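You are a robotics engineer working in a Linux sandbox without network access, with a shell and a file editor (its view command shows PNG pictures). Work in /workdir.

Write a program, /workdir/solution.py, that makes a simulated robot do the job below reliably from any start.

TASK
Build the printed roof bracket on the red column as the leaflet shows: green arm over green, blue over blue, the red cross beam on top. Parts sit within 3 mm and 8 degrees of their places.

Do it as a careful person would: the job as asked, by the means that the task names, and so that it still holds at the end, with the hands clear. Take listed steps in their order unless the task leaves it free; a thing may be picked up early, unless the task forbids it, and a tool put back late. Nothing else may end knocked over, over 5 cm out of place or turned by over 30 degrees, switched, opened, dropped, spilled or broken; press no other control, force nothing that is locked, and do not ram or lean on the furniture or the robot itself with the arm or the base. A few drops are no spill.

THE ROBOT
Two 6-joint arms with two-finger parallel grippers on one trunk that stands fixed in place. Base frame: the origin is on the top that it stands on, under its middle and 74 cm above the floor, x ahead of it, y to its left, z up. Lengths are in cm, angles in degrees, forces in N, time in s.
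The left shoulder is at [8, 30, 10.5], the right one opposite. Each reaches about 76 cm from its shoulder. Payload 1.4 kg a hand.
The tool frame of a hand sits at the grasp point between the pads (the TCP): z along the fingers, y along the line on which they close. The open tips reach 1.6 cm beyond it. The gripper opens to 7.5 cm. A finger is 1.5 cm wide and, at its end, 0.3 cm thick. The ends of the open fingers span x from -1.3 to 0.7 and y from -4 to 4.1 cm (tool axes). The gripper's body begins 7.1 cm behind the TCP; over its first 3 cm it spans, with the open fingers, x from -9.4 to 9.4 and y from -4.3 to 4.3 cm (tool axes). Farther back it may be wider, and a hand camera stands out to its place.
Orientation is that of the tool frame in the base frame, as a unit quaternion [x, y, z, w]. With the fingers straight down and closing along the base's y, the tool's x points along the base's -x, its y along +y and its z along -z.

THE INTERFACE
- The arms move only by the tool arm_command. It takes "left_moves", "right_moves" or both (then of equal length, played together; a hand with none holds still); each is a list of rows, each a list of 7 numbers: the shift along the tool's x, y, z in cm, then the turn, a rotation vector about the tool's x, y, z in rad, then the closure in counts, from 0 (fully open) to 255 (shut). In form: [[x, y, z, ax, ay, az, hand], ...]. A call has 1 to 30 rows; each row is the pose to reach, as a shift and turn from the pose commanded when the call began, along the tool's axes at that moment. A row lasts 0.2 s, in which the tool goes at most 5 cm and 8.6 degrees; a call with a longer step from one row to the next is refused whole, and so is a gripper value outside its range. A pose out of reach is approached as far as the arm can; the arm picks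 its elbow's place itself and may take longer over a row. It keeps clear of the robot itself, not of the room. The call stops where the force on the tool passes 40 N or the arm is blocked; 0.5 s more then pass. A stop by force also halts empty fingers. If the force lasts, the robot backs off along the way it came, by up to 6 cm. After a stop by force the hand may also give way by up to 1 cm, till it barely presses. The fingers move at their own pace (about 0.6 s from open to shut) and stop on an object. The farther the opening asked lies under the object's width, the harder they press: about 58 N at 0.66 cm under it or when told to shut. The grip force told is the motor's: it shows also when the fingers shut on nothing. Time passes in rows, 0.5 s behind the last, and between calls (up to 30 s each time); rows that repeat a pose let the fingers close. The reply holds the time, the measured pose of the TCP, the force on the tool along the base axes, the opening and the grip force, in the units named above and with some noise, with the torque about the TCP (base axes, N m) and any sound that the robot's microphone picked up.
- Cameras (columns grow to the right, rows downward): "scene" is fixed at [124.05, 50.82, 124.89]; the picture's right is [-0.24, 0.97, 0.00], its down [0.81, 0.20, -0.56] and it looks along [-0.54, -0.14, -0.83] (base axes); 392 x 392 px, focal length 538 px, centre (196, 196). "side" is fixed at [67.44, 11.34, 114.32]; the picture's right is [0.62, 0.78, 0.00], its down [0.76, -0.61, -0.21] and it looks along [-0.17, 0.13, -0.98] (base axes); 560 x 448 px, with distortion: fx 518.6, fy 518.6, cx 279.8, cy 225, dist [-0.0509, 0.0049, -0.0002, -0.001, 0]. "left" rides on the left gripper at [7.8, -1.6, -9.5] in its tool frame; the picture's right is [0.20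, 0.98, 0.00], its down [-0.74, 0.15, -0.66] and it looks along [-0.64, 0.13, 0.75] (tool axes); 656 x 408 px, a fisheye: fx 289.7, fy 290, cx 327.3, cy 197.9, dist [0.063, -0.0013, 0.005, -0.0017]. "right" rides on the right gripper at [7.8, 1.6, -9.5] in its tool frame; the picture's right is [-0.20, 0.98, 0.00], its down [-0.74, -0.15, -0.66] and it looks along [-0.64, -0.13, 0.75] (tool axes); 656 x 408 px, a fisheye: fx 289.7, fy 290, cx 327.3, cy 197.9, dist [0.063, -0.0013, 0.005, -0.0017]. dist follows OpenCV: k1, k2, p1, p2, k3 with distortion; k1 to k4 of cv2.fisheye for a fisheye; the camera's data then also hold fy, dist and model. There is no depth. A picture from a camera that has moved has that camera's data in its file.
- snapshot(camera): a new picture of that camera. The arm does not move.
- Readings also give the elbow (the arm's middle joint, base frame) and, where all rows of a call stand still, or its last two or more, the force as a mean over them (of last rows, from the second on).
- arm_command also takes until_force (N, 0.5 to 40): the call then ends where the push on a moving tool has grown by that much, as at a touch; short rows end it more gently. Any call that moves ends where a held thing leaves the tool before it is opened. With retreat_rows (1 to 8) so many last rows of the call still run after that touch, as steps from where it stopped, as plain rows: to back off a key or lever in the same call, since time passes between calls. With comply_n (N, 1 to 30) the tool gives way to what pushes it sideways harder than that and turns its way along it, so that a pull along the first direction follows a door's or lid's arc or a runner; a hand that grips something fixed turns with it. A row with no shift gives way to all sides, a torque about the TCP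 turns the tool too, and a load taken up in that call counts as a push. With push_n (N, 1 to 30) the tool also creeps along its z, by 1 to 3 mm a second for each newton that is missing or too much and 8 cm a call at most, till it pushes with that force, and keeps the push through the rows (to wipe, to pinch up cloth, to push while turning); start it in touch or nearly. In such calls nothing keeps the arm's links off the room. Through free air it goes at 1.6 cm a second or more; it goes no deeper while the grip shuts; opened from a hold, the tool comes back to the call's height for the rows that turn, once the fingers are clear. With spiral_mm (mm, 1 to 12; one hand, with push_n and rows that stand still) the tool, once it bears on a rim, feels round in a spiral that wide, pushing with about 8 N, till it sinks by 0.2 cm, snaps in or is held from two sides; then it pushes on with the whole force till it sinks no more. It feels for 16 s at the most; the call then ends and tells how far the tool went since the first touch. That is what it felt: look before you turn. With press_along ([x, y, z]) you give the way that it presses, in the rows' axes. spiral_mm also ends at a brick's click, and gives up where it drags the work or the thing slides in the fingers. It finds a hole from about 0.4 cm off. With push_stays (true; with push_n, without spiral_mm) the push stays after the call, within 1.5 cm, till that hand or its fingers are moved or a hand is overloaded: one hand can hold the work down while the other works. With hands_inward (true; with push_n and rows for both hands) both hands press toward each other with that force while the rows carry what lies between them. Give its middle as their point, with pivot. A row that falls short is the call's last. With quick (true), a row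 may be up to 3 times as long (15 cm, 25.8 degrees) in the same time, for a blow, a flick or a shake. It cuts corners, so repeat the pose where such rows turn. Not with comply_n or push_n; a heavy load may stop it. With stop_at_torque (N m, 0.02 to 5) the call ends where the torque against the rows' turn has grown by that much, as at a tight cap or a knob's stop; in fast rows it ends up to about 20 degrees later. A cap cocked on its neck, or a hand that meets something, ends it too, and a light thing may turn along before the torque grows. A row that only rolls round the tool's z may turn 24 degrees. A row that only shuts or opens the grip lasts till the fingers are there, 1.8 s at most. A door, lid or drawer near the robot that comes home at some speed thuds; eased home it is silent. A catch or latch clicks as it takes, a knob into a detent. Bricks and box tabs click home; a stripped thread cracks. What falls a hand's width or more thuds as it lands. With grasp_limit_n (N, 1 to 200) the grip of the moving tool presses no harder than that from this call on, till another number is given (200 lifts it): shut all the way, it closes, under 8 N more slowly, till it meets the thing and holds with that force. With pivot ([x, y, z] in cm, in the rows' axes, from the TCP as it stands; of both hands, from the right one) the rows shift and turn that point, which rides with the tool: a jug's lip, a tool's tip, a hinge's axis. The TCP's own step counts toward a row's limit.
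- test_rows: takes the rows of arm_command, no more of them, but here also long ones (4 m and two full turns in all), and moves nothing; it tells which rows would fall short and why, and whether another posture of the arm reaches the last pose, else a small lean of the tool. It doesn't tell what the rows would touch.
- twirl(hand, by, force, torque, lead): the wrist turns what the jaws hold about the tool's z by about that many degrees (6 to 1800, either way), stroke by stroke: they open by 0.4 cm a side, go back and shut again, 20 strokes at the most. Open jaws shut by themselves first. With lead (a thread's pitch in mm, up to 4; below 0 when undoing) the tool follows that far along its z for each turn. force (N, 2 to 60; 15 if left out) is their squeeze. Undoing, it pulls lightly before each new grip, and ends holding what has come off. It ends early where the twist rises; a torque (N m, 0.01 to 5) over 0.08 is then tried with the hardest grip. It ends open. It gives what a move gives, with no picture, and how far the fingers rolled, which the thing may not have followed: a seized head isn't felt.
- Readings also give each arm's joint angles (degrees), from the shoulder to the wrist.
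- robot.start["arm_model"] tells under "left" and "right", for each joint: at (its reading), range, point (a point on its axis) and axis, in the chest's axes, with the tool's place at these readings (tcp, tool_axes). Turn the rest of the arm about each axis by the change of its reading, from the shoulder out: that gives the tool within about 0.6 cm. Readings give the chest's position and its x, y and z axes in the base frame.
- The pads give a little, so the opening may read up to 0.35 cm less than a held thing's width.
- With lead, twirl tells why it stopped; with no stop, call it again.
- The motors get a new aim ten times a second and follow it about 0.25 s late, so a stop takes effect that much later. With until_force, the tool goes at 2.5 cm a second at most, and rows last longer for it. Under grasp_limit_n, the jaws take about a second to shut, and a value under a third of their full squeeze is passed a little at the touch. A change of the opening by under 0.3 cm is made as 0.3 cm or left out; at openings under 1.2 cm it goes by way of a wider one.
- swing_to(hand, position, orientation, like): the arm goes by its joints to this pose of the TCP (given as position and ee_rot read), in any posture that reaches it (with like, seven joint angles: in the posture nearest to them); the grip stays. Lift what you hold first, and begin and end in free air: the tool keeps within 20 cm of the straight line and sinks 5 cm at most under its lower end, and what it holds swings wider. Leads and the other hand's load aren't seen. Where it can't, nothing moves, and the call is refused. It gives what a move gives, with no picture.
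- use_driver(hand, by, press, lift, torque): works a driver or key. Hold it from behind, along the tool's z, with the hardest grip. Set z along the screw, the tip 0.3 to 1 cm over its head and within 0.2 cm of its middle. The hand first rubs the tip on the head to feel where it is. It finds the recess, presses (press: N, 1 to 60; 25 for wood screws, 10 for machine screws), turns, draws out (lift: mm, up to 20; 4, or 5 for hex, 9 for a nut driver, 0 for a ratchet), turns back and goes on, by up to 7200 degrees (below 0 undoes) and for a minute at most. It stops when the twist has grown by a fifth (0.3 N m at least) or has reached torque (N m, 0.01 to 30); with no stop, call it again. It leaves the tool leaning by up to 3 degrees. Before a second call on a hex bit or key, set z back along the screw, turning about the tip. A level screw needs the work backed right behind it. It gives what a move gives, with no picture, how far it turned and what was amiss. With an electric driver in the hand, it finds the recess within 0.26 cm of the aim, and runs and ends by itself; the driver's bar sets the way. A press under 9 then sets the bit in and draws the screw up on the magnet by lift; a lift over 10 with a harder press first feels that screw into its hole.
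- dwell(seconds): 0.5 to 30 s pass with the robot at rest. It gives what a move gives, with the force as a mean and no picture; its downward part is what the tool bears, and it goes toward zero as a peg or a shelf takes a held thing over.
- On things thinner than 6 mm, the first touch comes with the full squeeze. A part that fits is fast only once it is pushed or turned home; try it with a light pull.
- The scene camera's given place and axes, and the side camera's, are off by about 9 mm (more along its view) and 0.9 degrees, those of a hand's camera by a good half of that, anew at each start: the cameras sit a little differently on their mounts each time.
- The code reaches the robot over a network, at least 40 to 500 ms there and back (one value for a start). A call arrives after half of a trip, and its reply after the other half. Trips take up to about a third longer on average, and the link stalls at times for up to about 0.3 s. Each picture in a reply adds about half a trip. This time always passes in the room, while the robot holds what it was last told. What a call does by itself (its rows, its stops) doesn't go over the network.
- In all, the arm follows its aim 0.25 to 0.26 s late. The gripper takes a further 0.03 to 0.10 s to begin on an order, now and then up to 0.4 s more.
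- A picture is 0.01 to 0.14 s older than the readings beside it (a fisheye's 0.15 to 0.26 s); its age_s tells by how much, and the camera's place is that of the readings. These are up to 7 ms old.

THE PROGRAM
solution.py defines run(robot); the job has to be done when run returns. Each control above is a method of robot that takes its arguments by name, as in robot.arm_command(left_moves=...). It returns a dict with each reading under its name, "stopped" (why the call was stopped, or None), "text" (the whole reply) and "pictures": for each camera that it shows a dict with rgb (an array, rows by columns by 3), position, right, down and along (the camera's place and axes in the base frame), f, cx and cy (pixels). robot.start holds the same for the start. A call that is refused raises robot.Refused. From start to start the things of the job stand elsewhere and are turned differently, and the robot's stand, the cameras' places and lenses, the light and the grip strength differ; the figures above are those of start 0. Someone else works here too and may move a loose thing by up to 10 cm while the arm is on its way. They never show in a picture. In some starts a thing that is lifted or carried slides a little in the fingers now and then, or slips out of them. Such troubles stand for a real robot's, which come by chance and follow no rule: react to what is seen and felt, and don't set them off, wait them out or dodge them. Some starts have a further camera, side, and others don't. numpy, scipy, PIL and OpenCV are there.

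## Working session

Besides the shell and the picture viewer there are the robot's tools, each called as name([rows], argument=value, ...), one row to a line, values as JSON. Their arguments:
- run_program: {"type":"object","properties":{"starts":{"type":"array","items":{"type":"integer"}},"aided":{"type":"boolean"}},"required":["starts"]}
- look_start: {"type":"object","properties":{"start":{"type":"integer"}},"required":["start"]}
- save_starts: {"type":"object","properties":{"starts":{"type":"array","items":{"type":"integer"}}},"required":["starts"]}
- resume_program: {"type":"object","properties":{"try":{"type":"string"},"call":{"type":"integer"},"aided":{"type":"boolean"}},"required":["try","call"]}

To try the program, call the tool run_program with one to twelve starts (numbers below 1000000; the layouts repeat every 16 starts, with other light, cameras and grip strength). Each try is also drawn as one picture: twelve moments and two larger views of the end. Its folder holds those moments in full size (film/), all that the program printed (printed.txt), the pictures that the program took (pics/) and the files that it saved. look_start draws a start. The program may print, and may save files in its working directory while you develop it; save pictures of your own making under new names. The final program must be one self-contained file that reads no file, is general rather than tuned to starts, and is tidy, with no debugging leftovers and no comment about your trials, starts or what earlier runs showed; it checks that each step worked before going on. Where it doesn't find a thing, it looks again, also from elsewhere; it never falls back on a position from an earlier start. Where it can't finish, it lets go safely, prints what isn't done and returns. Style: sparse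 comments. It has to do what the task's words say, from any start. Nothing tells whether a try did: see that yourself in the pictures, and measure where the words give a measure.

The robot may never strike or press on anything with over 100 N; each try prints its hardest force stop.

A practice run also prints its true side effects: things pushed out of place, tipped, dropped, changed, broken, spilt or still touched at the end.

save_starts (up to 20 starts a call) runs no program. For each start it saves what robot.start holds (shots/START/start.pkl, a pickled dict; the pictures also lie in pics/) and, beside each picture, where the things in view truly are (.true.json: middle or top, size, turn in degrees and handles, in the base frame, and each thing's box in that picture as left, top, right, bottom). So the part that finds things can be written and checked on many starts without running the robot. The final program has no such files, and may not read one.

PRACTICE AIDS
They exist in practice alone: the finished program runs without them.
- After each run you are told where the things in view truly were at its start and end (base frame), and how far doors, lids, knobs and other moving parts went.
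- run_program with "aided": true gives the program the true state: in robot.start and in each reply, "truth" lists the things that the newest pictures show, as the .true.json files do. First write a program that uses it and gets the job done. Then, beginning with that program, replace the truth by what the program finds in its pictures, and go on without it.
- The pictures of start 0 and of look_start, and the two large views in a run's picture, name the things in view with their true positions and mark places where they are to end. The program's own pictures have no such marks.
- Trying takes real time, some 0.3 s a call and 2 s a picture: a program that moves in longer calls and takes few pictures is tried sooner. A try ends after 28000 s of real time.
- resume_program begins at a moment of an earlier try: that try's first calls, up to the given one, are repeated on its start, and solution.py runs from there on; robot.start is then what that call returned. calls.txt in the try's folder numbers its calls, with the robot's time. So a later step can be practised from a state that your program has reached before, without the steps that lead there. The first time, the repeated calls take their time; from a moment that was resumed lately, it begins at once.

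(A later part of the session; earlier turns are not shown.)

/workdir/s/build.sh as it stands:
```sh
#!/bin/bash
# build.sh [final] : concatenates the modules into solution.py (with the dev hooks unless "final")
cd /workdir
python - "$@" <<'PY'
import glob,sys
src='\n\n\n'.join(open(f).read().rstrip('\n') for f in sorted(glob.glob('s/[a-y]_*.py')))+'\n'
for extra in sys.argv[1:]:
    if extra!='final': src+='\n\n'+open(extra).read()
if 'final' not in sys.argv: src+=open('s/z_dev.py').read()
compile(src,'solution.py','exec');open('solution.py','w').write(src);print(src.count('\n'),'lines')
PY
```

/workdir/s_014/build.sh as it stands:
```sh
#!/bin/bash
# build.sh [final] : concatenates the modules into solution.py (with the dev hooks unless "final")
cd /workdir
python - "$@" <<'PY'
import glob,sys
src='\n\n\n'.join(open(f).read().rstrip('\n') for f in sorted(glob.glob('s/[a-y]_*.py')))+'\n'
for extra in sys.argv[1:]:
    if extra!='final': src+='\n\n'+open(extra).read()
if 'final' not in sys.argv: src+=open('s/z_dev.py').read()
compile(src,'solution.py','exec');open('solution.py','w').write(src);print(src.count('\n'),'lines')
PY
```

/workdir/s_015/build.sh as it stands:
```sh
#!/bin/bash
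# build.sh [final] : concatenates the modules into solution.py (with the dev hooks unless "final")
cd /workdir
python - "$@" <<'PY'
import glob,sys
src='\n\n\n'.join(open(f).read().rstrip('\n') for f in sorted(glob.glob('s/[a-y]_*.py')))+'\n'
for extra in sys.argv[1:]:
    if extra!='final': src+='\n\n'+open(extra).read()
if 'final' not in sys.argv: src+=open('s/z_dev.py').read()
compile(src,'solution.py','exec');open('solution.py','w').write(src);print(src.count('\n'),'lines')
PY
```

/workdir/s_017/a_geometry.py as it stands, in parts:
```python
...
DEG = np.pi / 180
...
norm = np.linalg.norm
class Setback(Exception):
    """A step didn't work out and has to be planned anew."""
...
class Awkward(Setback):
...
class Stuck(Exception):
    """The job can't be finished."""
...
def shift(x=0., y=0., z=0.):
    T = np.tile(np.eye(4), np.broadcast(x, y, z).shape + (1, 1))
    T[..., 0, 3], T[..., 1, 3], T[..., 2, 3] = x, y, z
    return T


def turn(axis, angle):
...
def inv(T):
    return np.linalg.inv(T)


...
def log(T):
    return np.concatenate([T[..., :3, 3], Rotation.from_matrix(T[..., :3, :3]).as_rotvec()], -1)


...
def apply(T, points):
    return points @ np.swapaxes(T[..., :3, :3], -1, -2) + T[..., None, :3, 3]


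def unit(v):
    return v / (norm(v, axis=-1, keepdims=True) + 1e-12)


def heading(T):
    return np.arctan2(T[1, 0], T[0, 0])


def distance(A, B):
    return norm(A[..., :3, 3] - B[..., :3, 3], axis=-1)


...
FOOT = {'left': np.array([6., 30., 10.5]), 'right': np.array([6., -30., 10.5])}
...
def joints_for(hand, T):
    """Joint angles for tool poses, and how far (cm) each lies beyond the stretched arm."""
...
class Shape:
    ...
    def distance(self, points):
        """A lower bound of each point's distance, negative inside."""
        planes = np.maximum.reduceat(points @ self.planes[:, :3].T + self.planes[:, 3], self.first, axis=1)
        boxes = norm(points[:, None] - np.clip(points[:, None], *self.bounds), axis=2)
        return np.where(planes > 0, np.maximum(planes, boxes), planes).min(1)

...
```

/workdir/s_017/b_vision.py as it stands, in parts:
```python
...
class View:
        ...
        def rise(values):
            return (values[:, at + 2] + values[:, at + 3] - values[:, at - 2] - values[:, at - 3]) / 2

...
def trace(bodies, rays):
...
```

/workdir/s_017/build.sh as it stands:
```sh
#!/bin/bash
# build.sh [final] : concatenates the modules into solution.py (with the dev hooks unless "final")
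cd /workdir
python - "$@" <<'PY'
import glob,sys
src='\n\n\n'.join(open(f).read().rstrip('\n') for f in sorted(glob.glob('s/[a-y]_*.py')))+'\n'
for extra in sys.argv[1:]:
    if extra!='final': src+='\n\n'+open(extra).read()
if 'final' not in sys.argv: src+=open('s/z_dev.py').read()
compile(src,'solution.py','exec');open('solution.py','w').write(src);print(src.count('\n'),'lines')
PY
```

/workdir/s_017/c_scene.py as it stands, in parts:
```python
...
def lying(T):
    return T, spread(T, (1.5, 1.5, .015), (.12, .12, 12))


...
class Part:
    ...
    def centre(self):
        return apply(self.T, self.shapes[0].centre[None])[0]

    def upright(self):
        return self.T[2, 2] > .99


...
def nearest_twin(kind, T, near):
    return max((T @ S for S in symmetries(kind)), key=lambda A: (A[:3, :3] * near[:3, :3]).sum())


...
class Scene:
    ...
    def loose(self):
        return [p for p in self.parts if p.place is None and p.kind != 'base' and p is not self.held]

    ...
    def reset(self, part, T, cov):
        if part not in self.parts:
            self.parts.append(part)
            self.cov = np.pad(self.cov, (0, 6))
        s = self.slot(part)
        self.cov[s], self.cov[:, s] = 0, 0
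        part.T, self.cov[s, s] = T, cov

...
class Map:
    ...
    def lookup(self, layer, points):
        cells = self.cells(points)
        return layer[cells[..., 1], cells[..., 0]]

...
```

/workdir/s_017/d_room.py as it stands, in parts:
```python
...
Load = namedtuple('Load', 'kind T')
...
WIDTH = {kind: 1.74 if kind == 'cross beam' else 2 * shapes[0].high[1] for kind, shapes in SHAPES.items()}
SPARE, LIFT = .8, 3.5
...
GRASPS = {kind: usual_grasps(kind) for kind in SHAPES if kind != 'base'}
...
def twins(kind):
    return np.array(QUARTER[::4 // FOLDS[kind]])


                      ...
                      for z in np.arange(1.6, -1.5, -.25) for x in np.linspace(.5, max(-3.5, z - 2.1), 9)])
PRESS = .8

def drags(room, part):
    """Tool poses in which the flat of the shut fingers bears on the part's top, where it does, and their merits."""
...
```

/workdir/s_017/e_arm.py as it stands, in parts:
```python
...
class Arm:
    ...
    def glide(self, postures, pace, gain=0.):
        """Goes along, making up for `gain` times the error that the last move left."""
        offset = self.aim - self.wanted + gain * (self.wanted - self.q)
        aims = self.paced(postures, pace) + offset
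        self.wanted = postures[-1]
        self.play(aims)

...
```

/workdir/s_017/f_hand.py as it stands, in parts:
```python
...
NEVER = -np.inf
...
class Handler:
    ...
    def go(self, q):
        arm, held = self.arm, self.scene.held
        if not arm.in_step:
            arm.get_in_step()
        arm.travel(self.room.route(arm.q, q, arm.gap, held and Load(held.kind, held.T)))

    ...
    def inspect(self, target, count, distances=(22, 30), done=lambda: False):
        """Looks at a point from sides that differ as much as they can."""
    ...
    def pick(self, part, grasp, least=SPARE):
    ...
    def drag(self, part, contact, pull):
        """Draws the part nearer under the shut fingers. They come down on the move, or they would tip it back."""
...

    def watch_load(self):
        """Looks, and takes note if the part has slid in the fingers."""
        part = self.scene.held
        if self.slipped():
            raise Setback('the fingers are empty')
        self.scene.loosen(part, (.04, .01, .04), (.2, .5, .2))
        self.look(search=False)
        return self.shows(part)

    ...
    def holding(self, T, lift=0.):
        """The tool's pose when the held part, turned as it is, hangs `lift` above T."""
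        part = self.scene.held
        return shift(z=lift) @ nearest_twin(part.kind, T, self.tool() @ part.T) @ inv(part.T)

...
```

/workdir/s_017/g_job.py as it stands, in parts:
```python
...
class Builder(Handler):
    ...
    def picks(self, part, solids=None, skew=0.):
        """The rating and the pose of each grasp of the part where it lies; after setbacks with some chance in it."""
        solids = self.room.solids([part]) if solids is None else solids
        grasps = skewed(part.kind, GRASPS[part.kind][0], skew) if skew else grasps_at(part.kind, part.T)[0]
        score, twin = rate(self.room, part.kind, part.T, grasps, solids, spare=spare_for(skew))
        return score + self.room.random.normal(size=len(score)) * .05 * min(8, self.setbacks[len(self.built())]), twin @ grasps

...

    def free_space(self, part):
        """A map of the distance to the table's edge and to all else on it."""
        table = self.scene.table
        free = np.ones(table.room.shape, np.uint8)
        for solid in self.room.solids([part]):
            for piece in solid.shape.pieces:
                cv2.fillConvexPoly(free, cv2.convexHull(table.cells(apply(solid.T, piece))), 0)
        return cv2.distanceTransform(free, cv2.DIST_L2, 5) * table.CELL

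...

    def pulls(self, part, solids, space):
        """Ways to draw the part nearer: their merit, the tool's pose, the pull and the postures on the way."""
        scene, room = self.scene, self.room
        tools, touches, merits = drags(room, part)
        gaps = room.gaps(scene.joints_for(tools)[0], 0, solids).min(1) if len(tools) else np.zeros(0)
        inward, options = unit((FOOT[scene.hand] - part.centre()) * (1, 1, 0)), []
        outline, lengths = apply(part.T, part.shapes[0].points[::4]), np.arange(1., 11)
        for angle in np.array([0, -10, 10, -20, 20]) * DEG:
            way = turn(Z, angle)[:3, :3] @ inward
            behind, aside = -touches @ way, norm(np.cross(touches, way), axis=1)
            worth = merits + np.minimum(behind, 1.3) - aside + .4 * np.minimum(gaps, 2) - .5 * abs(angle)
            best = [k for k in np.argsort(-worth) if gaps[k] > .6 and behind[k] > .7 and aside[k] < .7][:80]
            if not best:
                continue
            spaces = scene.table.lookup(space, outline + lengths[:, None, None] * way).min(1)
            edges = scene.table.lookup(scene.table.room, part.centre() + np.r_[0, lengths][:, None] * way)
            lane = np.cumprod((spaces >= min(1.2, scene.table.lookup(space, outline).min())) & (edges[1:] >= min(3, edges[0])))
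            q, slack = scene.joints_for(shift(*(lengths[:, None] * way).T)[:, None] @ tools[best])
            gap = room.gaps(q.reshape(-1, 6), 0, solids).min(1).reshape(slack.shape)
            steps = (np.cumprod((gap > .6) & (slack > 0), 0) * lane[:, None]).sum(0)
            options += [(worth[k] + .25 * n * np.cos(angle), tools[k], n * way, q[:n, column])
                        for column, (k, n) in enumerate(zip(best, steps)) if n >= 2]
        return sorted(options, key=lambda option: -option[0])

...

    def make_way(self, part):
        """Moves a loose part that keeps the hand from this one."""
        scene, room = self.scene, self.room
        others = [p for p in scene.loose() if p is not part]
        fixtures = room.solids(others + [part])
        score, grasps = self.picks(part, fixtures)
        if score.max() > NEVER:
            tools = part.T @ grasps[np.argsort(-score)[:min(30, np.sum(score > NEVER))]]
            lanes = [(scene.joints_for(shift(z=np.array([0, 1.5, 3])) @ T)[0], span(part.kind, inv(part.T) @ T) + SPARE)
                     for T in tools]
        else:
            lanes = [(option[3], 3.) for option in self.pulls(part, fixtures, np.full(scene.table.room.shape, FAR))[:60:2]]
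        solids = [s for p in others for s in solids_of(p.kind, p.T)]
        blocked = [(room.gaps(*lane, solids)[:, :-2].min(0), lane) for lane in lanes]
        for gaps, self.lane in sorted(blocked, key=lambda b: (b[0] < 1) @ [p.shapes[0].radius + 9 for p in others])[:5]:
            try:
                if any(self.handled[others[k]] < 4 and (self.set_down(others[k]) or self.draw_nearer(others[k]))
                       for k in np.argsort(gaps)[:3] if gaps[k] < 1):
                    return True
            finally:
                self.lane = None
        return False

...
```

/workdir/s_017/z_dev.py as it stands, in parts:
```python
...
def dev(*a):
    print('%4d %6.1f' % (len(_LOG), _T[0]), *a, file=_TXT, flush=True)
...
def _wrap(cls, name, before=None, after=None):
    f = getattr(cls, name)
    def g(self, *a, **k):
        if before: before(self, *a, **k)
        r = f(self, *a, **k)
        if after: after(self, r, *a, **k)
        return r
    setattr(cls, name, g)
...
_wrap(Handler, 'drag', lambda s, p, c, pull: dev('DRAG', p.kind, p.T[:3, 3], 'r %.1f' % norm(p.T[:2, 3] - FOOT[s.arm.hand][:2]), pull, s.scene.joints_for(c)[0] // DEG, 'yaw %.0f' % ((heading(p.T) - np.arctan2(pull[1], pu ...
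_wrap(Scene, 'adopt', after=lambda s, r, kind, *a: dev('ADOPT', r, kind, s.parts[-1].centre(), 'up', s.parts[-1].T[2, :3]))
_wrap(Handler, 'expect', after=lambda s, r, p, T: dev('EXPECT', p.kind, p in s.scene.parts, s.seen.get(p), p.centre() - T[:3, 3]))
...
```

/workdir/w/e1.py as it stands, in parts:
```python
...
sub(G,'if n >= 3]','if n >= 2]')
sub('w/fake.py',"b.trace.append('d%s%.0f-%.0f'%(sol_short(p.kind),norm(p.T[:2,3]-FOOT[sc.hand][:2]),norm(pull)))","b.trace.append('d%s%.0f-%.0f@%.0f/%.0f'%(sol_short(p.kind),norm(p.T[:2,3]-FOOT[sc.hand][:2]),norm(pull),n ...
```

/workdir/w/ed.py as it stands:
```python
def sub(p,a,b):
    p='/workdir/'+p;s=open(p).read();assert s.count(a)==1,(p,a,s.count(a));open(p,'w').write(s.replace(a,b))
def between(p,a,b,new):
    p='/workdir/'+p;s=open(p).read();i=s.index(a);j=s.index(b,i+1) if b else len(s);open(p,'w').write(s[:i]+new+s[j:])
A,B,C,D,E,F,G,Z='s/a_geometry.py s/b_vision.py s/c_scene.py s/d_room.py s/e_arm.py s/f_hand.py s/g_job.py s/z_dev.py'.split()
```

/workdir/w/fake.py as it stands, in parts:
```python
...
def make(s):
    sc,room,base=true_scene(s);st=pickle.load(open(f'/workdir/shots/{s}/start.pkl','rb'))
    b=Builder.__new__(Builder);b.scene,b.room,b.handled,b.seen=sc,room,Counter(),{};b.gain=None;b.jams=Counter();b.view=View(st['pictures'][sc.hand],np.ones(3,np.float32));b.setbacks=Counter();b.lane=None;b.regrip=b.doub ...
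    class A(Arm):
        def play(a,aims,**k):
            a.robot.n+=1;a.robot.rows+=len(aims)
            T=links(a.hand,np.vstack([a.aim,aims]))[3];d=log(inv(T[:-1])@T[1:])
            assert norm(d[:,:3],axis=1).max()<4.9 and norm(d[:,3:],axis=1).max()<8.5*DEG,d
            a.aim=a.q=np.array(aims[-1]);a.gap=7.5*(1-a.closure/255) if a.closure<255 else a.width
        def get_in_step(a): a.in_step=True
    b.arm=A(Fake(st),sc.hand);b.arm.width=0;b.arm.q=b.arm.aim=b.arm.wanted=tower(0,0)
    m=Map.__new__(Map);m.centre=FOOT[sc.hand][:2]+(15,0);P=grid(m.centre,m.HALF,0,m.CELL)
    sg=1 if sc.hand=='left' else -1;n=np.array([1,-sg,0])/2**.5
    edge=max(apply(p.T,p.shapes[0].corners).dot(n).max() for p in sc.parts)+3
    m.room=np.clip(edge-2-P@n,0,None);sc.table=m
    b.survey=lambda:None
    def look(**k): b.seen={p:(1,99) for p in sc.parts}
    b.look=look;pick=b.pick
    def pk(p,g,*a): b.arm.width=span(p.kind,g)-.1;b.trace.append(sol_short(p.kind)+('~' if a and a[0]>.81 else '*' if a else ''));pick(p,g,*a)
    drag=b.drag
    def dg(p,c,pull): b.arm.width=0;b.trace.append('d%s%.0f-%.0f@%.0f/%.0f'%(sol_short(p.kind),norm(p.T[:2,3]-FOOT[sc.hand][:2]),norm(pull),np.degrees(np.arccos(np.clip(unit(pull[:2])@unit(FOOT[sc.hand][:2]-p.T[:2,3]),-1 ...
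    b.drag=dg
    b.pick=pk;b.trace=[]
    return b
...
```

```bash
cd /workdir && sed -n 175,417p s/c_scene.py
```

```text
        from_table = from_tool @ inv(self.tool(q, errors))
        bodies = [Body(shape, (from_tool if p is self.held else from_table) @ (poses[p] if poses else p.T), p)
                  for p in self.parts for shape in p.shapes]
        bodies += [Body(shape, from_tool @ shift(y=side * gap / 2), 'finger') for side, shape in FINGERS.items()]
        bodies.append(Body(PALM, from_tool, None))
        return bodies if self.leaflet is None else bodies + [Body(LEAFLET, from_table @ self.leaflet, None)]

    def fit(self, view, q, gap, fresh, skip, earlier=None):
        """Fits the picture. Parts in `fresh` start from a pose and covariance of their own."""
        cov, means = self.cov.copy(), {p: p.T for p in self.parts}
        for part, (T, own) in fresh.items():
            s = self.slot(part)
            cov[s], cov[:, s] = 0, 0
            means[part], cov[s, s] = T, own
        prior, x, doubt = inv(cov), np.zeros(len(cov)), cov
        if earlier:
            x[:ERRORS] = earlier.errors - self.errors
            doubt = cov.copy()
            doubt[:ERRORS], doubt[:, :ERRORS] = 0, 0
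            doubt[:ERRORS, :ERRORS] = earlier.cov[:ERRORS, :ERRORS] + cov[:ERRORS, :ERRORS] / 25
            for part in set(earlier.poses).intersection(self.parts).difference(fresh):
                x[self.slot(part)] = log(inv(means[part]) @ earlier.poses[part])
        arm = np.zeros((6, len(x)))
        arm[:, :ERRORS] = adjoint(inv(self.camera_mount())) @ self.sensitivity(q, self.errors + x[:ERRORS])
        needed, widest = {}, np.inf
        for limit in (40, 20, 10, 5, 2.5, 2, 1.5):
            if limit > 2 * widest:
                continue
            errors = self.errors + x[:ERRORS]
            poses = {p: means[p] @ exp(x[self.slot(p)]) for p in self.parts}
            bodies = self.bodies(q, gap, errors, poses)
            which = [i for i, b in enumerate(bodies) if b.part is not None and b.part not in skip]
            edges, colours = view.outline(bodies, which) if which else (None, [])
            if not len(colours):
                return Fit(errors, poses, cov, {}, {}, {})
            P = edges.rays * edges.depths[:, None]
            pull = edges.normals * (view.f / edges.depths)[:, None]
            J, reach, weight = np.zeros((len(P), len(x))), np.zeros(len(P)), np.zeros(len(P))
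            for i in np.unique(edges.body):
                part, mine = bodies[i].part, edges.body == i
                moves = np.zeros_like(arm) if part == 'finger' or part is self.held else -arm
                moves[:, MOUNT] -= np.eye(6)
                if part != 'finger':
                    moves[:, self.slot(part)] = adjoint(bodies[i].T)
                rows = np.c_[pull[mine], np.cross(P[mine], pull[mine])]
                J[mine] = rows @ moves
                if i not in needed:
                    variance = ((rows @ (moves @ doubt @ moves.T)) * rows).sum(1).max()
                    needed[i] = np.clip(3 * np.sqrt(variance), 2.5, 14 if part in fresh and part is not self.held else 40)
                reach[mine] = min(limit, needed[i])
                weight[mine] = min(1, 40 / mine.sum())
            widest = max(needed.values())
            J[:, BLUR] = 1
            if reach.max() > 4:
                offset, found = view.rough_border(edges, colours, reach)
            else:
                offset, found = view.fine_border(edges, colours, reach.max())
            miss = errors[BLUR] - offset - J @ x
            for _ in range(5):
                trust = found * weight / (1 + ((miss + J @ x) / np.maximum(.5, .3 * reach)) ** 2) / (reach / 3) ** 2
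                trust[1:] *= .4 * ~found[0]
                information = prior + J.T @ (J * trust.sum(0)[:, None])
                x = -np.linalg.solve(information, J.T @ (trust * miss).sum(0))
        good = (found & (np.abs(miss + J @ x) < 1)).any(0)
        wood = view.across(view.labels, edges, [-3.])[:, 0] == WOOD
        owners = [bodies[i].part for i in edges.body]
        counts = [{p: int(sum(f for o, f in zip(owners, flags) if o is p)) for p in set(owners)}
                  for flags in (np.ones(len(P)), good, wood)]
        return Fit(self.errors + x[:ERRORS], {p: means[p] @ exp(x[self.slot(p)]) for p in self.parts},
                   inv(information), *counts)

    def observe(self, view, q, gap, fresh=None, fingers=False, search=True):
        """Takes in a picture; returns for each part the share and number of its edge samples that fit."""
        self.wander(q)
        fresh, skip = dict(fresh or {}), set() if fingers else {'finger'}
        fit = self.fit(view, q, gap, fresh, skip)
        fit = self.follow_strays(view, q, gap, fit, fresh, skip)
        for _ in range(2 if search else 0):
            new = self.find_new(view, q, gap, fit, skip)
            if not new:
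                break
            fresh.update({p: lying(p.T) for p in new})
            fit = self.fit(view, q, gap, fresh, skip, fit)
            fit = self.weigh_rivals(view, q, gap, fit, fresh, skip)
            wrong = [p for p in new if share(fit, p) < .55 or fit.expected.get(p, 0) < 15]
            fresh.update({p: lying(fit.poses[p]) for p in new})
            outdated = [p for p in self.parts if p not in new and not self.fixed(p) and any(
                n.kind == p.kind and (distance(fit.poses[n], fit.poses[p]) < 2 or (COUNT[p.kind] == 1 and p in skip))
                for n in new if n not in wrong)]
            for part in wrong + outdated:
                self.forget(part, hint=False)
                fresh.pop(part, None)
            fit = self.fit(view, q, gap, fresh, skip, fit)
            if len(wrong) == len(new):
                break
        fit = self.weigh_rivals(view, q, gap, fit, fresh, skip)
        self.errors, self.cov = fit.errors, fit.cov
        for part in self.parts:
            part.T = fit.poses[part]
            part.support += fit.matched.get(part, 0)
        return {p: (0. if p in skip else share(fit, p), fit.expected.get(p, 99 * (p in skip))) for p in self.parts}

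    def follow_strays(self, view, q, gap, fit, fresh, skip):
        """Parts that don't fit may have shifted a little; else they are left out, or are gone."""
        strays = [p for p in self.parts if fit.expected.get(p, 0) >= 15 and share(fit, p) < .45]
        if all(p.place is None for p in strays):
            strays = [p for p in strays if p.kind != 'base' or not self.fixed(p)]
        if not strays:
            return fit
        trial = {p: self.slid(p.T) if p is self.held else lying(p.T) if p.upright() and p.T[2, 3] < .3 else anyhow(p.T)
                 for p in strays}
        other = self.fit(view, q, gap, {**fresh, **trial}, skip, fit)
        for part in strays:
            if share(other, part) > max(.6, share(fit, part) + .25) and other.expected[part] >= 25:
                fresh[part] = other.poses[part], trial[part][1]
            elif fit.bare[part] > .65 * fit.expected[part] and not self.fixed(part):
                self.forget(part)
                fresh.pop(part, None)
            elif share(fit, part) < .33:
                skip.add(part)
        return self.fit(view, q, gap, fresh, skip, fit)

    @staticmethod
    def slid(T):
        return T, spread(T, (.6, .06, .6), (2, 10, 2))

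    def find_new(self, view, q, gap, fit, skip):
        camera = self.tool(q, fit.errors) @ self.camera_mount(fit.errors)
        foot = FOOT[self.hand][:2]
        bodies = [b for b in self.bodies(q, gap, fit.errors, fit.poses)
                  if b.part not in skip or b.part == 'finger' or self.fixed(b.part)]

        def in_reach(p):
            return norm(p[:2] - foot) < 86 and p[0] > -12

        top = TopView(view, camera, bodies, camera[:2, 3], min(70, 3 * camera[2, 3] + 10))
        new = [Part(kind, T) for kind, T in top.find(in_reach)
               if kind not in self.dropped and sum(map(self.fixed, self.of_kind(kind))) < COUNT[kind]]
        for part in new:
            self.reset(part, *lying(part.T))
        return new

    def weigh_rivals(self, view, q, gap, fit, fresh, skip):
        """A block looks much the same after a quarter turn; the most telling picture so far decides."""
        trial = {p: lying(fit.poses[p] @ QUARTER[1]) for p in self.loose()
                 if p.kind == 'block' and p.lead < 25 and fit.expected.get(p, 0) >= 15}
        other = self.fit(view, q, gap, {**fresh, **trial}, skip, fit) if trial else fit
        turned = {}
        for part in trial:
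            now, then = merit(fit, part), merit(other, part)
            if abs(then - now) > part.lead and max(now, then) > 0:
                part.lead = abs(then - now)
                if then > now:
                    turned[part] = lying(other.poses[part])
        fresh.update(turned)
        return self.fit(view, q, gap, fresh, skip, fit) if turned else fit

    def adopt(self, kind, poses, looks):
        """Takes in a part at that one of the poses whose outline suits the pictures best, if any does."""
        part, distinct, results = Part(kind, np.eye(4)), [], []
        for T in poses:
            if all(misfit(kind, T, other)[1] > 15 * DEG for other in distinct):
                distinct.append(T)
        others = set(self.parts) | {'finger'}
        self.reset(part, *anyhow(part.T))
        for T in distinct[:8]:
            own, fits = spread(T, (.15, .15, .15), (5, 5, 5)), []
            for look in looks * 2:
                fits.append(self.fit(*look, {part: (T, own + spread(T, (.07, .07, .07), (1, 1, 1)))}, others))
                T, own = fits[-1].poses[part], fits[-1].cov[self.slot(part), self.slot(part)]
            fits = fits[len(looks):]
            results.append((sum(merit(f, part) for f in fits), np.mean([share(f, part) for f in fits]), T))
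        _, fitting, T = max(results, key=lambda result: result[0], default=(0, 0, None))
        if fitting < .55:
            self.forget(part, hint=False)
            return False
        part.T = T = nearest_twin(kind, T, np.eye(4))
        self.reset(part, *(lying(levelled(T)) if part.upright() and T[2, 3] < .3 else anyhow(T)))
        for look in looks:
            self.observe(*look, search=False)
        return True


class Map:
    """The table top and the leaflet, from pictures taken all round."""
    CELL, HALF = .5, 170

    def __init__(self, scene, views):
        self.centre = FOOT[scene.hand][:2] + (15, 0)
        self.views = [(view, inv(scene.camera(q))) for view, q in views]
        wood = self.votes(0, lambda v: np.where(v.labels == WOOD, 1., -.6 * np.isin(v.labels, (GREY, OTHER))))
        top = wood > .1
        for part in scene.parts:
            corners = self.cells(apply(part.T, part.shapes[0].corners))
            top |= grow(cv2.fillConvexPoly(np.zeros(top.shape, np.uint8), cv2.convexHull(corners), 1), 6)
        inner = ~grow(grow(~grow(top, 2), 2), 4)
        _, index, stats, _ = cv2.connectedComponentsWithStats(inner.astype(np.uint8))
        homes = [index[y, x] for p in scene.parts for x, y in self.cells(p.T[None, :3, 3]) if index[y, x]]
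        self.room = cv2.distanceTransform(np.isin(index, homes).astype(np.uint8), cv2.DIST_L2, 5) * self.CELL

    def cells(self, points):
        return np.clip(np.round((points[..., :2] - self.centre) / self.CELL) + self.HALF, 0, 2 * self.HALF).astype(np.int32)

    def lookup(self, layer, points):
        cells = self.cells(points)
        return layer[cells[..., 1], cells[..., 0]]

    def votes(self, z, opinion):
        points, total, count = grid(self.centre, self.HALF, z, self.CELL), 0, 1
        for view, to_camera in self.views:
            P = apply(to_camera, points)
            seen = (view.sample(view.valid, P) > 0) & (view.sample(view.labels, P) != DARK)
            total, count = total + seen * view.sample(opinion(view).astype(np.float32), P), count + seen
        return total / count

    def find_leaflet(self):
        def paper(view):
            return np.where(view.white, 1., -1.5 * (view.labels == WOOD))

        along = np.r_[-20.5, np.arange(-18, 19, 4), 20.5, -21.5, 21.5, -24, 24]
        weights = np.r_[2, np.ones(10), 2, -2, -2, -1, -1]
        rows = [(apply(LEAFLET_LEAN, box(along, [0], [s])), weights) for s in (.8, 7, 14, 21, 28)]
        rows += [(box(along[:12], [y], [0]), -np.ones(12)) for y in (-.6, -2)]
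        layers = [self.votes(points[0, 2], paper) for points, _ in rows]
        best, score = shift(*self.centre), 0
        for span, step, sweep, angle in ((66, 2, 180, 6), (2.5, .5, 6, 1.5), (.6, .2, 1.5, .5)):
            moves, score = np.arange(-span, span + .01, step), -np.inf
            offsets = box(moves, moves, [0])[:, None]
            for T in best @ turn(Z, np.arange(-sweep, sweep + .01, angle) * DEG):
                total = sum(self.lookup(layer, apply(T, points) + offsets) @ w for layer, (points, w) in zip(layers, rows))
                if total.max() > score:
                    score, best = total.max(), shift(*offsets[total.argmax(), 0]) @ T
        return best, score


def share(fit, part):
    return fit.matched.get(part, 0) / max(1, fit.expected.get(part, 0))


def merit(fit, part):
    return 2 * fit.matched.get(part, 0) - fit.expected.get(part, 0)
```

```bash
cd /workdir/w && cat > e7.py <<'E'
from ed import *
between(G,"    def pulls(self, part, solids, space):","    def make_way(self, part):",'''    def leeway(self, part, way, space):
        """How many cm, up to ten, the part can slide this way without meeting anything or nearing the table's edge."""
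        table, moves = self.scene.table, np.arange(11.)[:, None] * way
        spaces = table.lookup(space, apply(part.T, part.shapes[0].points[::4]) + moves[:, None]).min(1)
        edges = table.lookup(table.room, part.centre() + moves)
        return np.cumprod((spaces >= min(1.2, spaces[0])) & (edges >= min(3, edges[0])))[1:].sum()

    def pulls(self, part, solids, space):
        """Ways to draw the part nearer under the fingers: their merit, the tool's pose, the pull and the postures."""
        scene, room = self.scene, self.room
        tools, touches, merits = drags(room, part)
        gaps = room.gaps(scene.joints_for(tools)[0], 0, solids).min(1) if len(tools) else np.zeros(0)
        inward, options = unit((FOOT[scene.hand] - part.centre()) * (1, 1, 0)), []
        for angle in np.array([0, -10, 10, -20, 20]) * DEG:
            way = turn(Z, angle)[:3, :3] @ inward
            behind, aside = -touches @ way, norm(np.cross(touches, way), axis=1)
            worth = merits + np.minimum(behind, 1.3) - aside + .4 * np.minimum(gaps, 2) - .5 * abs(angle)
            best = [k for k in np.argsort(-worth) if gaps[k] > .4 and behind[k] > .7 and aside[k] < .7][:80]
            if not best:
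                continue
            q, slack = scene.joints_for(shift(*np.outer(way, np.arange(1, 11)))[:, None] @ tools[best])
            gap = room.gaps(q.reshape(-1, 6), 0, solids).min(1).reshape(slack.shape)
            steps = np.minimum(np.cumprod((gap > .4) & (slack > 0), 0).sum(0), self.leeway(part, way, space))
            options += [(worth[k] + .25 * n * np.cos(angle), tools[k], n * way, q[:n, column])
                        for column, (k, n) in enumerate(zip(best, steps)) if n >= 2]
        return sorted(options, key=lambda option: -option[0])

    def sweeps(self, part, stick, grasps):
        """Ways to sweep the part nearer with a stick's far end: their merit, the grasp, the stick's pose and the stroke."""
        scene, room, options = self.scene, self.room, []
        outward, shape = unit((part.centre() - FOOT[scene.hand]) * (1, 1, 0)), stick.shapes[0]
        solids, space = room.solids([part, stick]), self.free_space(part, stick)
        for side, slant in itertools.product((-1, 1), np.arange(10, 46, 5) * DEG):
            frame = shift(*part.centre()[:2], .5) @ turn(Z, np.arctan2(outward[1], outward[0]) + side * slant)
            way = (frame @ turn(Z, side * 105 * DEG))[:3, 0]
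            behind = (-side * apply(inv(frame) @ part.T, part.shapes[0].corners)[:, 1]).max()
            T = frame @ shift(3 - shape.high[0], -side * (behind + WIDTH[stick.kind] / 2 + IDLE))
            moves = np.vstack([np.outer((LIFT, LIFT / 2), (0, 0, 1)), np.outer(range(self.leeway(part, way, space) + 1), way)])
            for k in np.flatnonzero(grasps[:, 0, 3] < 3 - shape.high[0]):
                q, slack = scene.joints_for(shift(*moves.T) @ T @ grasps[k])
                if slack[:3].min() > 2 * DEG:
                    gaps = room.gaps(q, WIDTH[stick.kind], solids, Load(stick.kind, inv(grasps[k])))
                    steps = np.cumprod((gaps[:, :-1].min(1) > .8) & (gaps[:, -1] > .3) & (slack > 2 * DEG)).sum() - 3
                    if steps > IDLE + 2:
                        options.append((.5 * (IDLE - steps) * way @ outward + min(slack.min() / (10 * DEG), 1), k, T, steps * way))
        return sorted(options, key=lambda option: -option[0])

    def rake(self, part):
        """Takes a long part by its end to sweep this one nearer; False if there is no way to."""
        options = []
        for stick in self.scene.loose():
            if stick is not part and stick.shapes[0].high[0] > 10 and stick.upright():
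                (holds, grasps), (poses, merits) = self.picks(stick), GRASPS[stick.kind]
                usable = np.flatnonzero(holds > NEVER)
                options += [(worth + (holds + merits)[usable[k]], stick, grasps[usable[k]])
                            for worth, k, _, _ in self.sweeps(part, stick, poses[usable])]
        if options:
            _, stick, grasp = max(options, key=lambda option: option[0])
            self.handled[part] += 1
            self.pick(stick, grasp)
            grasps = twins(stick.kind) @ inv(stick.T)
            for _, k, T, stroke in self.sweeps(part, stick, grasps)[:1]:
                self.sweep(part, T, grasps[k], stroke)
        return bool(options)

    def draw_nearer(self, part):
        """The fingers only get a hold behind a part that lies well within reach."""
        options = self.pulls(part, self.room.solids([part]), self.free_space(part))
        if (not options or norm((part.centre() - FOOT[self.arm.hand])[:2]) > 72.5) and self.rake(part):
            return True
        if options:
            self.handled[part] += 1
            self.drag(part, *options[0][1:3])
        return bool(options)

''')
sub(G,'''    def free_space(self, part):
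        """A map of the distance to the table's edge and to all else on it."""''','''    def free_space(self, *without):
        """A map of the distance to all that stands on the table."""''')
sub(G,"        for solid in self.room.solids([part]):\n            for piece","        for solid in self.room.solids(without):\n            for piece")
sub(D,"PRESS = .8","PRESS, IDLE = .8, 1.")
sub(F,'''    def watch_load(self):''','''    def sweep(self, part, T, grasp, stroke):
        """Lowers the held stick to T, behind the part, and pushes the part along with its side."""
        scene, stick, planned = self.scene, self.scene.held, part.T
        self.go(scene.joints_for(shift(z=LIFT) @ T @ grasp)[0])
        if not self.watch_load() or norm(log(stick.T @ nearest_twin(stick.kind, grasp, grasp))[3:]) > 9:
            pass
        if part not in scene.parts or distance(part.T, planned) > .8:
            raise Setback(f'the {part.kind} lies otherwise than thought')
        self.glide(self.holding(T, 1.2))
        self.glide(self.holding(T), .4, gain=1)
        self.glide(self.holding(shift(*stroke) @ T), .5)
        self.rise(LIFT)
        flush = (heading(T) - heading(planned) + np.pi / 4) % (np.pi / 2) - np.pi / 4
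        moved = shift(*part.centre() + stroke - IDLE * unit(stroke)) @ turn(Z, flush) @ shift(*-part.centre())
        scene.reset(part, *lying(moved @ part.T))
        part.lead = 0
        self.inspect(part.centre(), 1)

    def watch_load(self):''')
sub(F,'''        if not self.watch_load() or norm(log(stick.T @ nearest_twin(stick.kind, grasp, grasp))[3:]) > 9:
            pass
''','''        if not self.watch_load():
            raise Awkward(stick)
''')
sub(Z,"_wrap(Scene, 'adopt'","""_wrap(Handler, 'sweep', lambda s, p, T, g, st: dev('SWEEP', p.kind, p.T[:3, 3], 'r %.1f' % norm(p.T[:2, 3] - FOOT[s.arm.hand][:2]), st, s.scene.joints_for(T @ g)[0] // DEG), lambda s, r, p, *a: dev('SWEPT', p in s.scene.parts, s.seen.get(p), p.T[:3, 3], 'r %.1f' % norm(p.T[:2, 3] - FOOT[s.arm.hand][:2])))
_wrap(Scene, 'adopt'""")
sub('w/fake.py',"    b.drag=dg\n","""    b.drag=dg;sweep=b.sweep
    def sw(p,T,g,st): r=norm(p.T[:2,3]-FOOT[sc.hand][:2]);sweep(p,T,g,st);b.trace.append('SW%.0f>%.0f/%.0f'%(r,norm(p.T[:2,3]-FOOT[sc.hand][:2]),norm(st)))
    b.sweep=sw
""")
E
python e7.py && export OMP_NUM_THREADS=1 && (python fake.py 2 5 14 > f0.txt 2>&1 & sleep 2; python fake.py 9 4 7 > f1.txt 2>&1; wait); cat f0.txt f1.txt
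```

```text
2 B* B* dB68-10@10/58 B* CB SW73>69/10 dB69-3@0/54 CB SW66>64/7 CB SW76>71/8 dB71-2@20/62 CB SW70>64/10 B* C SG SB B B B B LG LB B B B B CB calls 413 rows 2883 t51
5 B* B* dB66-10@0/66 B* dB70-10@20/58 B* CB SW76>72/7 dB72-10@20/66 dB64-10@20/46 B* C SG SB B B B B LG LB B B B B CB calls 374 rows 2613 t44
14 B* B* B* B* CB SW74>71/7 dB71-10@10/62 B* C SG SB B B B B LG LB B B B B CB calls 345 rows 2430 t40
9 B* CB* B* CB SW75>74/4 LB SW74>71/6 dB71-10@20/58 B* C SG SB B B B B LG LB B B B B CB calls 352 rows 2652 t38
4 B* B* SG~ B* dB70-10@0/58 dB61-5@20/46 B* CB SW73>68/10 dB68-5@20/54 B* C SG SB B B B B LG LB B B B B CB calls 380 rows 2548 t31
7 B* CB* dB69-10@20/62 B* C SG SB B B B B LG LB B B B B CB calls 294 rows 1978 t25
```

```bash
cd /workdir && cat > w/only_provide.py <<'E'
def _stop(self, i):
    raise Stuck('provided')
Builder.fetch = _stop
E
s/build.sh w/only_provide.py; cd w; cat t2.py; grep -n "SETBACK\|STOPPED" ../runs/017_start26/dev.txt ../runs/017_start19/dev.txt ../runs/017_start17/dev.txt | cut -c12-140
```

```text
2374 lines
from show import *
run=sys.argv[1];R=load_run(run.replace('/','_start'));st,LOG,ST,leaf,h=R
for n in range(int(sys.argv[2]),int(sys.argv[3])):
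    name,kw,r=LOG[n-1]
    if name=='snapshot': continue
    if not isinstance(r,dict): print(n,name,r);continue
    o=[k for k in r if 'reach' in k]
    print(n,name,len(kw.get(h+'_moves',[])),r[h+'_position'],read_joints(r,h)//DEG,r[h+'_joint angles'][2],r[h+'_finger_gap'],r[h+'_wrist_force'],r[o[0]] if o else '')
_start26/dev.txt:339: 425  618.7 SETBACK the block does not go in
_start26/dev.txt:382: 477  691.5 SETBACK right hand out of reach, approached as far as the arm can
_start26/dev.txt:386: 483  698.9 SETBACK right hand out of reach, approached as far as the arm can
_start26/dev.txt:390: 489  706.3 SETBACK right hand out of reach, approached as far as the arm can
_start26/dev.txt:394: 495  713.9 SETBACK right hand out of reach, approached as far as the arm can
_start26/dev.txt:398: 501  721.5 SETBACK right hand out of reach, approached as far as the arm can
_start26/dev.txt:402: 507  728.9 SETBACK right hand out of reach, approached as far as the arm can
_start19/dev.txt:107: 117  237.2 SETBACK right hand out of reach, approached as far as the arm can
_start19/dev.txt:153: 167  330.4 SETBACK the short green arm cannot be put there as it is held
_start19/dev.txt:180: 193  377.0 SETBACK the short green arm cannot be put there as it is held
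_start17/dev.txt:148: 161  319.1 SETBACK the block cannot be put there as it is held
_start17/dev.txt:211: 227  438.4 SETBACK the short green arm cannot be put there as it is held
_start17/dev.txt:259: 283  534.1 SETBACK the short blue arm cannot be put there as it is held
_start17/dev.txt:433: 494  874.8 SETBACK the long blue arm cannot be put there as it is held
```

run_program(starts=[18,25,21,30], aided=true)

```text
start 18: the program ran to its end; ended at 1514 s after 689 calls; force stops 0; side effects: none; picture: runs/018_start18/film.png
truly, at the start (base frame, cm): column base middle [45.7, 33.9, 4.1], turned 45.0 degrees; cap block middle [17.4, 6.4, 1.5], turned 159.0 degrees; short green arm middle [35.1, 19.3, 1.6], turned 27.0 degrees; short blue arm middle [44.9, 12.8, 1.6], turned 22.0 degrees; bearing block middle [29.0, 6.8, 1.1], turned -37.0 degrees; bearing block middle [52.8, 22.3, 1.1], turned 56.0 degrees; bearing block middle [34.2, 3.3, 1.1], turned -78.0 degrees; bearing block middle [20.7, -2.8, 1.1], turned -121.0 degrees; long green arm middle [25.7, 29.1, 1.6], turned -128.0 degrees; long blue arm middle [29.7, 22.6, 1.6], turned 45.0 degrees; bearing block middle [65.2, 27.3, 1.1], turned -15.0 degrees; bearing block middle [80.3, 44.2, 1.1], turned -65.0 degrees; bearing block middle [73.2, 38.7, 1.1], turned 30.0 degrees; bearing block middle [74.6, 56.1, 1.1], turned 130.0 degrees; cross beam middle [59.9, 52.3, 1.0], turned 93.0 degrees; leaflet middle [28.1, 61.1, 13.3], turned 51.0 degrees
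truly, at the end (base frame, cm): column base middle [45.4, 33.6, 4.1], turned 47.0 degrees; cap block middle [17.4, 6.4, 1.5], turned 159.0 degrees; short green arm middle [35.1, 19.3, 1.6], turned 27.0 degrees; short blue arm middle [44.9, 12.8, 1.6], turned 22.0 degrees; bearing block middle [29.0, 6.8, 1.1], turned -37.0 degrees; bearing block middle [17.2, -11.1, 1.1], turned -147.0 degrees; bearing block middle [34.2, 3.3, 1.1], turned -78.0 degrees; bearing block middle [20.7, -2.8, 1.1], turned -121.0 degrees; long green arm middle [26.6, 31.0, 1.6], turned -126.0 degrees; long blue arm middle [29.7, 22.6, 1.6], turned 45.0 degrees; bearing block middle [52.4, 58.9, 1.1], turned 27.0 degrees; bearing block middle [62.2, 28.3, 1.1], turned -62.0 degrees; bearing block middle [41.9, 49.1, 1.1], turned -72.0 degrees; bearing block middle [28.3, -2.1, 1.1], turned 19.0 degrees; cross beam middle [59.7, 50.1, 1.0], turned 3.0 degrees; leaflet middle [25.7, 65.8, 13.3], turned 44.0 degrees
the block lies otherwise than thought
the fingers did not get round the block
the block lies otherwise than thought
giving up: provided
not built in: cap, short green arm, short blue arm, block, block, block, block, long green arm, long blue arm, block, block, block, block, cross beam
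calls 689 looks 184 sim 1514 cpu 201 real 1336

start 25: the program ran to its end; ended at 835 s after 434 calls; force stops 0; side effects: none; picture: runs/018_start25/film.png
truly, at the start (base frame, cm): column base middle [48.1, 30.7, 4.1], turned 40.0 degrees; cap block middle [15.2, 6.0, 1.5], turned 108.0 degrees; short green arm middle [28.8, 31.0, 1.6], turned -130.0 degrees; short blue arm middle [16.2, 22.0, 1.6], turned -147.0 degrees; bearing block middle [50.5, 5.6, 1.1], turned -130.0 degrees; bearing block middle [26.7, -3.6, 1.1], turned -51.0 degrees; bearing block middle [43.9, -1.5, 1.1], turned -61.0 degrees; bearing block middle [37.4, -3.1, 1.1], turned -180.0 degrees; long green arm middle [25.8, 19.4, 1.6], turned 45.0 degrees; long blue arm middle [32.1, 9.8, 1.6], turned -171.0 degrees; bearing block middle [55.2, 19.6, 1.1], turned 9.0 degrees; bearing block middle [43.0, 15.8, 1.1], turned -132.0 degrees; bearing block middle [69.9, 25.9, 1.1], turned -162.0 degrees; bearing block middle [81.0, 38.5, 1.1], turned -174.0 degrees; cross beam middle [63.4, 50.3, 1.0], turned -28.0 degrees; leaflet middle [28.6, 54.3, 13.3], turned 50.0 degrees
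truly, at the end (base frame, cm): column base middle [47.9, 30.7, 4.1], turned 40.0 degrees; cap block middle [15.2, 6.0, 1.5], turned 108.0 degrees; short green arm middle [28.8, 31.0, 1.6], turned -130.0 degrees; short blue arm middle [16.2, 22.0, 1.6], turned -147.0 degrees; bearing block middle [50.5, 5.6, 1.1], turned -130.0 degrees; bearing block middle [26.7, -3.6, 1.1], turned -51.0 degrees; bearing block middle [43.9, -1.5, 1.1], turned -61.0 degrees; bearing block middle [37.4, -3.1, 1.1], turned -180.0 degrees; long green arm middle [25.8, 19.4, 1.6], turned 45.0 degrees; long blue arm middle [52.1, 16.8, 1.6], turned -132.0 degrees; bearing block middle [33.7, 17.2, 1.1], turned 23.0 degrees; bearing block middle [43.0, 15.8, 1.1], turned -132.0 degrees; bearing block middle [23.0, -11.9, 1.1], turned 145.0 degrees; bearing block middle [39.1, 6.2, 1.1], turned -66.0 degrees; cross beam middle [20.0, -5.4, 1.0], turned 155.0 degrees; leaflet middle [28.6, 54.3, 13.3], turned 50.0 degrees
stopped in row 11 (left hand): the held thing left the tool; the commanded pose is now the measured one
the block slipped out of the fingers
stopped in row 8 (left hand): the held thing left the tool; the commanded pose is now the measured one
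the long blue arm slipped out of the fingers
no room for the fingers at the block
the block cannot be put there as it is held
giving up: provided
not built in: cap, short green arm, short blue arm, block, block, block, block, long green arm, long blue arm, block, block, block, block, cross beam
calls 434 looks 112 sim 835 cpu 114 real 816

start 21: the program ran to its end; ended at 446 s after 218 calls; force stops 0; side effects: none; picture: runs/018_start21/film.png
truly, at the start (base frame, cm): column base middle [45.6, 34.1, 4.1], turned 46.0 degrees; cap block middle [26.8, 6.7, 1.5], turned 153.0 degrees; short green arm middle [21.0, 29.0, 1.6], turned -145.0 degrees; short blue arm middle [19.9, -2.7, 1.6], turned 20.0 degrees; bearing block middle [46.0, 14.6, 1.1], turned 81.0 degrees; bearing block middle [34.7, 38.4, 1.1], turned 43.0 degrees; bearing block middle [41.1, 20.2, 1.1], turned 59.0 degrees; bearing block middle [53.0, 22.3, 1.1], turned -65.0 degrees; long green arm middle [25.5, 26.0, 1.6], turned 48.0 degrees; long blue arm middle [27.4, 21.0, 1.6], turned 43.0 degrees; bearing block middle [43.1, 9.2, 1.1], turned 163.0 degrees; bearing block middle [80.6, 43.2, 1.1], turned 7.0 degrees; bearing block middle [76.0, 36.1, 1.1], turned -161.0 degrees; bearing block middle [72.4, 29.8, 1.1], turned 81.0 degrees; cross beam middle [59.4, 51.6, 1.0], turned 90.0 degrees; leaflet middle [27.5, 56.7, 13.3], turned 45.0 degrees
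truly, at the end (base frame, cm): column base middle [45.6, 34.1, 4.1], turned 46.0 degrees; cap block middle [26.8, 6.7, 1.5], turned 153.0 degrees; short green arm middle [21.0, 29.0, 1.6], turned -145.0 degrees; short blue arm middle [15.5, -0.3, 1.6], turned 20.0 degrees; bearing block middle [46.0, 14.6, 1.1], turned 81.0 degrees; bearing block middle [33.4, 14.8, 1.1], turned -82.0 degrees; bearing block middle [41.1, 20.2, 1.1], turned 59.0 degrees; bearing block middle [13.6, 9.8, 1.1], turned -87.0 degrees; long green arm middle [25.5, 26.0, 1.6], turned 48.0 degrees; long blue arm middle [27.4, 21.0, 1.6], turned 43.0 degrees; bearing block middle [43.1, 9.2, 1.1], turned 163.0 degrees; bearing block middle [68.6, 34.2, 1.1], turned 98.0 degrees; bearing block middle [25.6, -5.0, 1.1], turned 131.0 degrees; bearing block middle [18.9, -11.5, 1.1], turned -52.0 degrees; cross beam middle [63.4, 48.4, 1.0], turned 94.0 degrees; leaflet middle [27.3, 56.7, 13.3], turned 45.0 degrees
giving up: provided
not built in: cap, short green arm, short blue arm, block, block, block, block, long green arm, long blue arm, block, block, block, block, cross beam
calls 218 looks 52 sim 445 cpu 45 real 420

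start 30: the program ran to its end; ended at 587 s after 318 calls; force stops 0; side effects: none; picture: runs/018_start30/film.png
truly, at the start (base frame, cm): column base middle [45.6, 26.9, 4.1], turned 48.0 degrees; cap block middle [15.6, -4.4, 1.5], turned 103.0 degrees; short green arm middle [30.7, 13.3, 1.6], turned -152.0 degrees; short blue arm middle [46.5, 7.8, 1.6], turned 141.0 degrees; bearing block middle [34.8, 3.3, 1.1], turned -132.0 degrees; bearing block middle [19.4, 3.8, 1.1], turned -112.0 degrees; bearing block middle [37.3, -3.3, 1.1], turned 152.0 degrees; bearing block middle [56.5, 8.1, 1.1], turned -75.0 degrees; long green arm middle [23.1, 23.5, 1.6], turned 50.0 degrees; long blue arm middle [25.6, 19.5, 1.6], turned 45.0 degrees; bearing block middle [67.9, 25.0, 1.1], turned 163.0 degrees; bearing block middle [65.4, 18.9, 1.1], turned -26.0 degrees; bearing block middle [52.0, 15.4, 1.1], turned 73.0 degrees; bearing block middle [79.5, 36.6, 1.1], turned -41.0 degrees; cross beam middle [60.3, 44.6, 1.0], turned 91.0 degrees; leaflet middle [31.1, 53.5, 13.3], turned 46.0 degrees
truly, at the end (base frame, cm): column base middle [45.6, 26.9, 4.1], turned 48.0 degrees; cap block middle [15.6, -4.5, 1.5], turned 102.0 degrees; short green arm middle [30.7, 13.3, 1.6], turned -152.0 degrees; short blue arm middle [46.5, 7.8, 1.6], turned 141.0 degrees; bearing block middle [34.8, 3.3, 1.1], turned -132.0 degrees; bearing block middle [19.4, 3.8, 1.1], turned -112.0 degrees; bearing block middle [37.3, -3.3, 1.1], turned 152.0 degrees; bearing block middle [56.5, 8.1, 1.1], turned -75.0 degrees; long green arm middle [23.1, 23.5, 1.6], turned 50.0 degrees; long blue arm middle [25.6, 19.5, 1.6], turned 45.0 degrees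; bearing block middle [12.2, 9.2, 1.1], turned 51.0 degrees; bearing block middle [24.1, -11.7, 1.1], turned -85.0 degrees; bearing block middle [27.3, -2.6, 1.1], turned -143.0 degrees; bearing block middle [64.3, 46.0, 1.1], turned -46.0 degrees; cross beam middle [56.0, 43.7, 1.0], turned 73.0 degrees; leaflet middle [31.1, 53.5, 13.3], turned 46.0 degrees
the fingers did not get round the block
the cross beam does not show where it was
the cross beam cannot be put there as it is held
giving up: provided
not built in: cap, short green arm, short blue arm, block, block, block, block, long green arm, long blue arm, block, block, block, block, cross beam
calls 318 looks 73 sim 587 cpu 78 real 554
```

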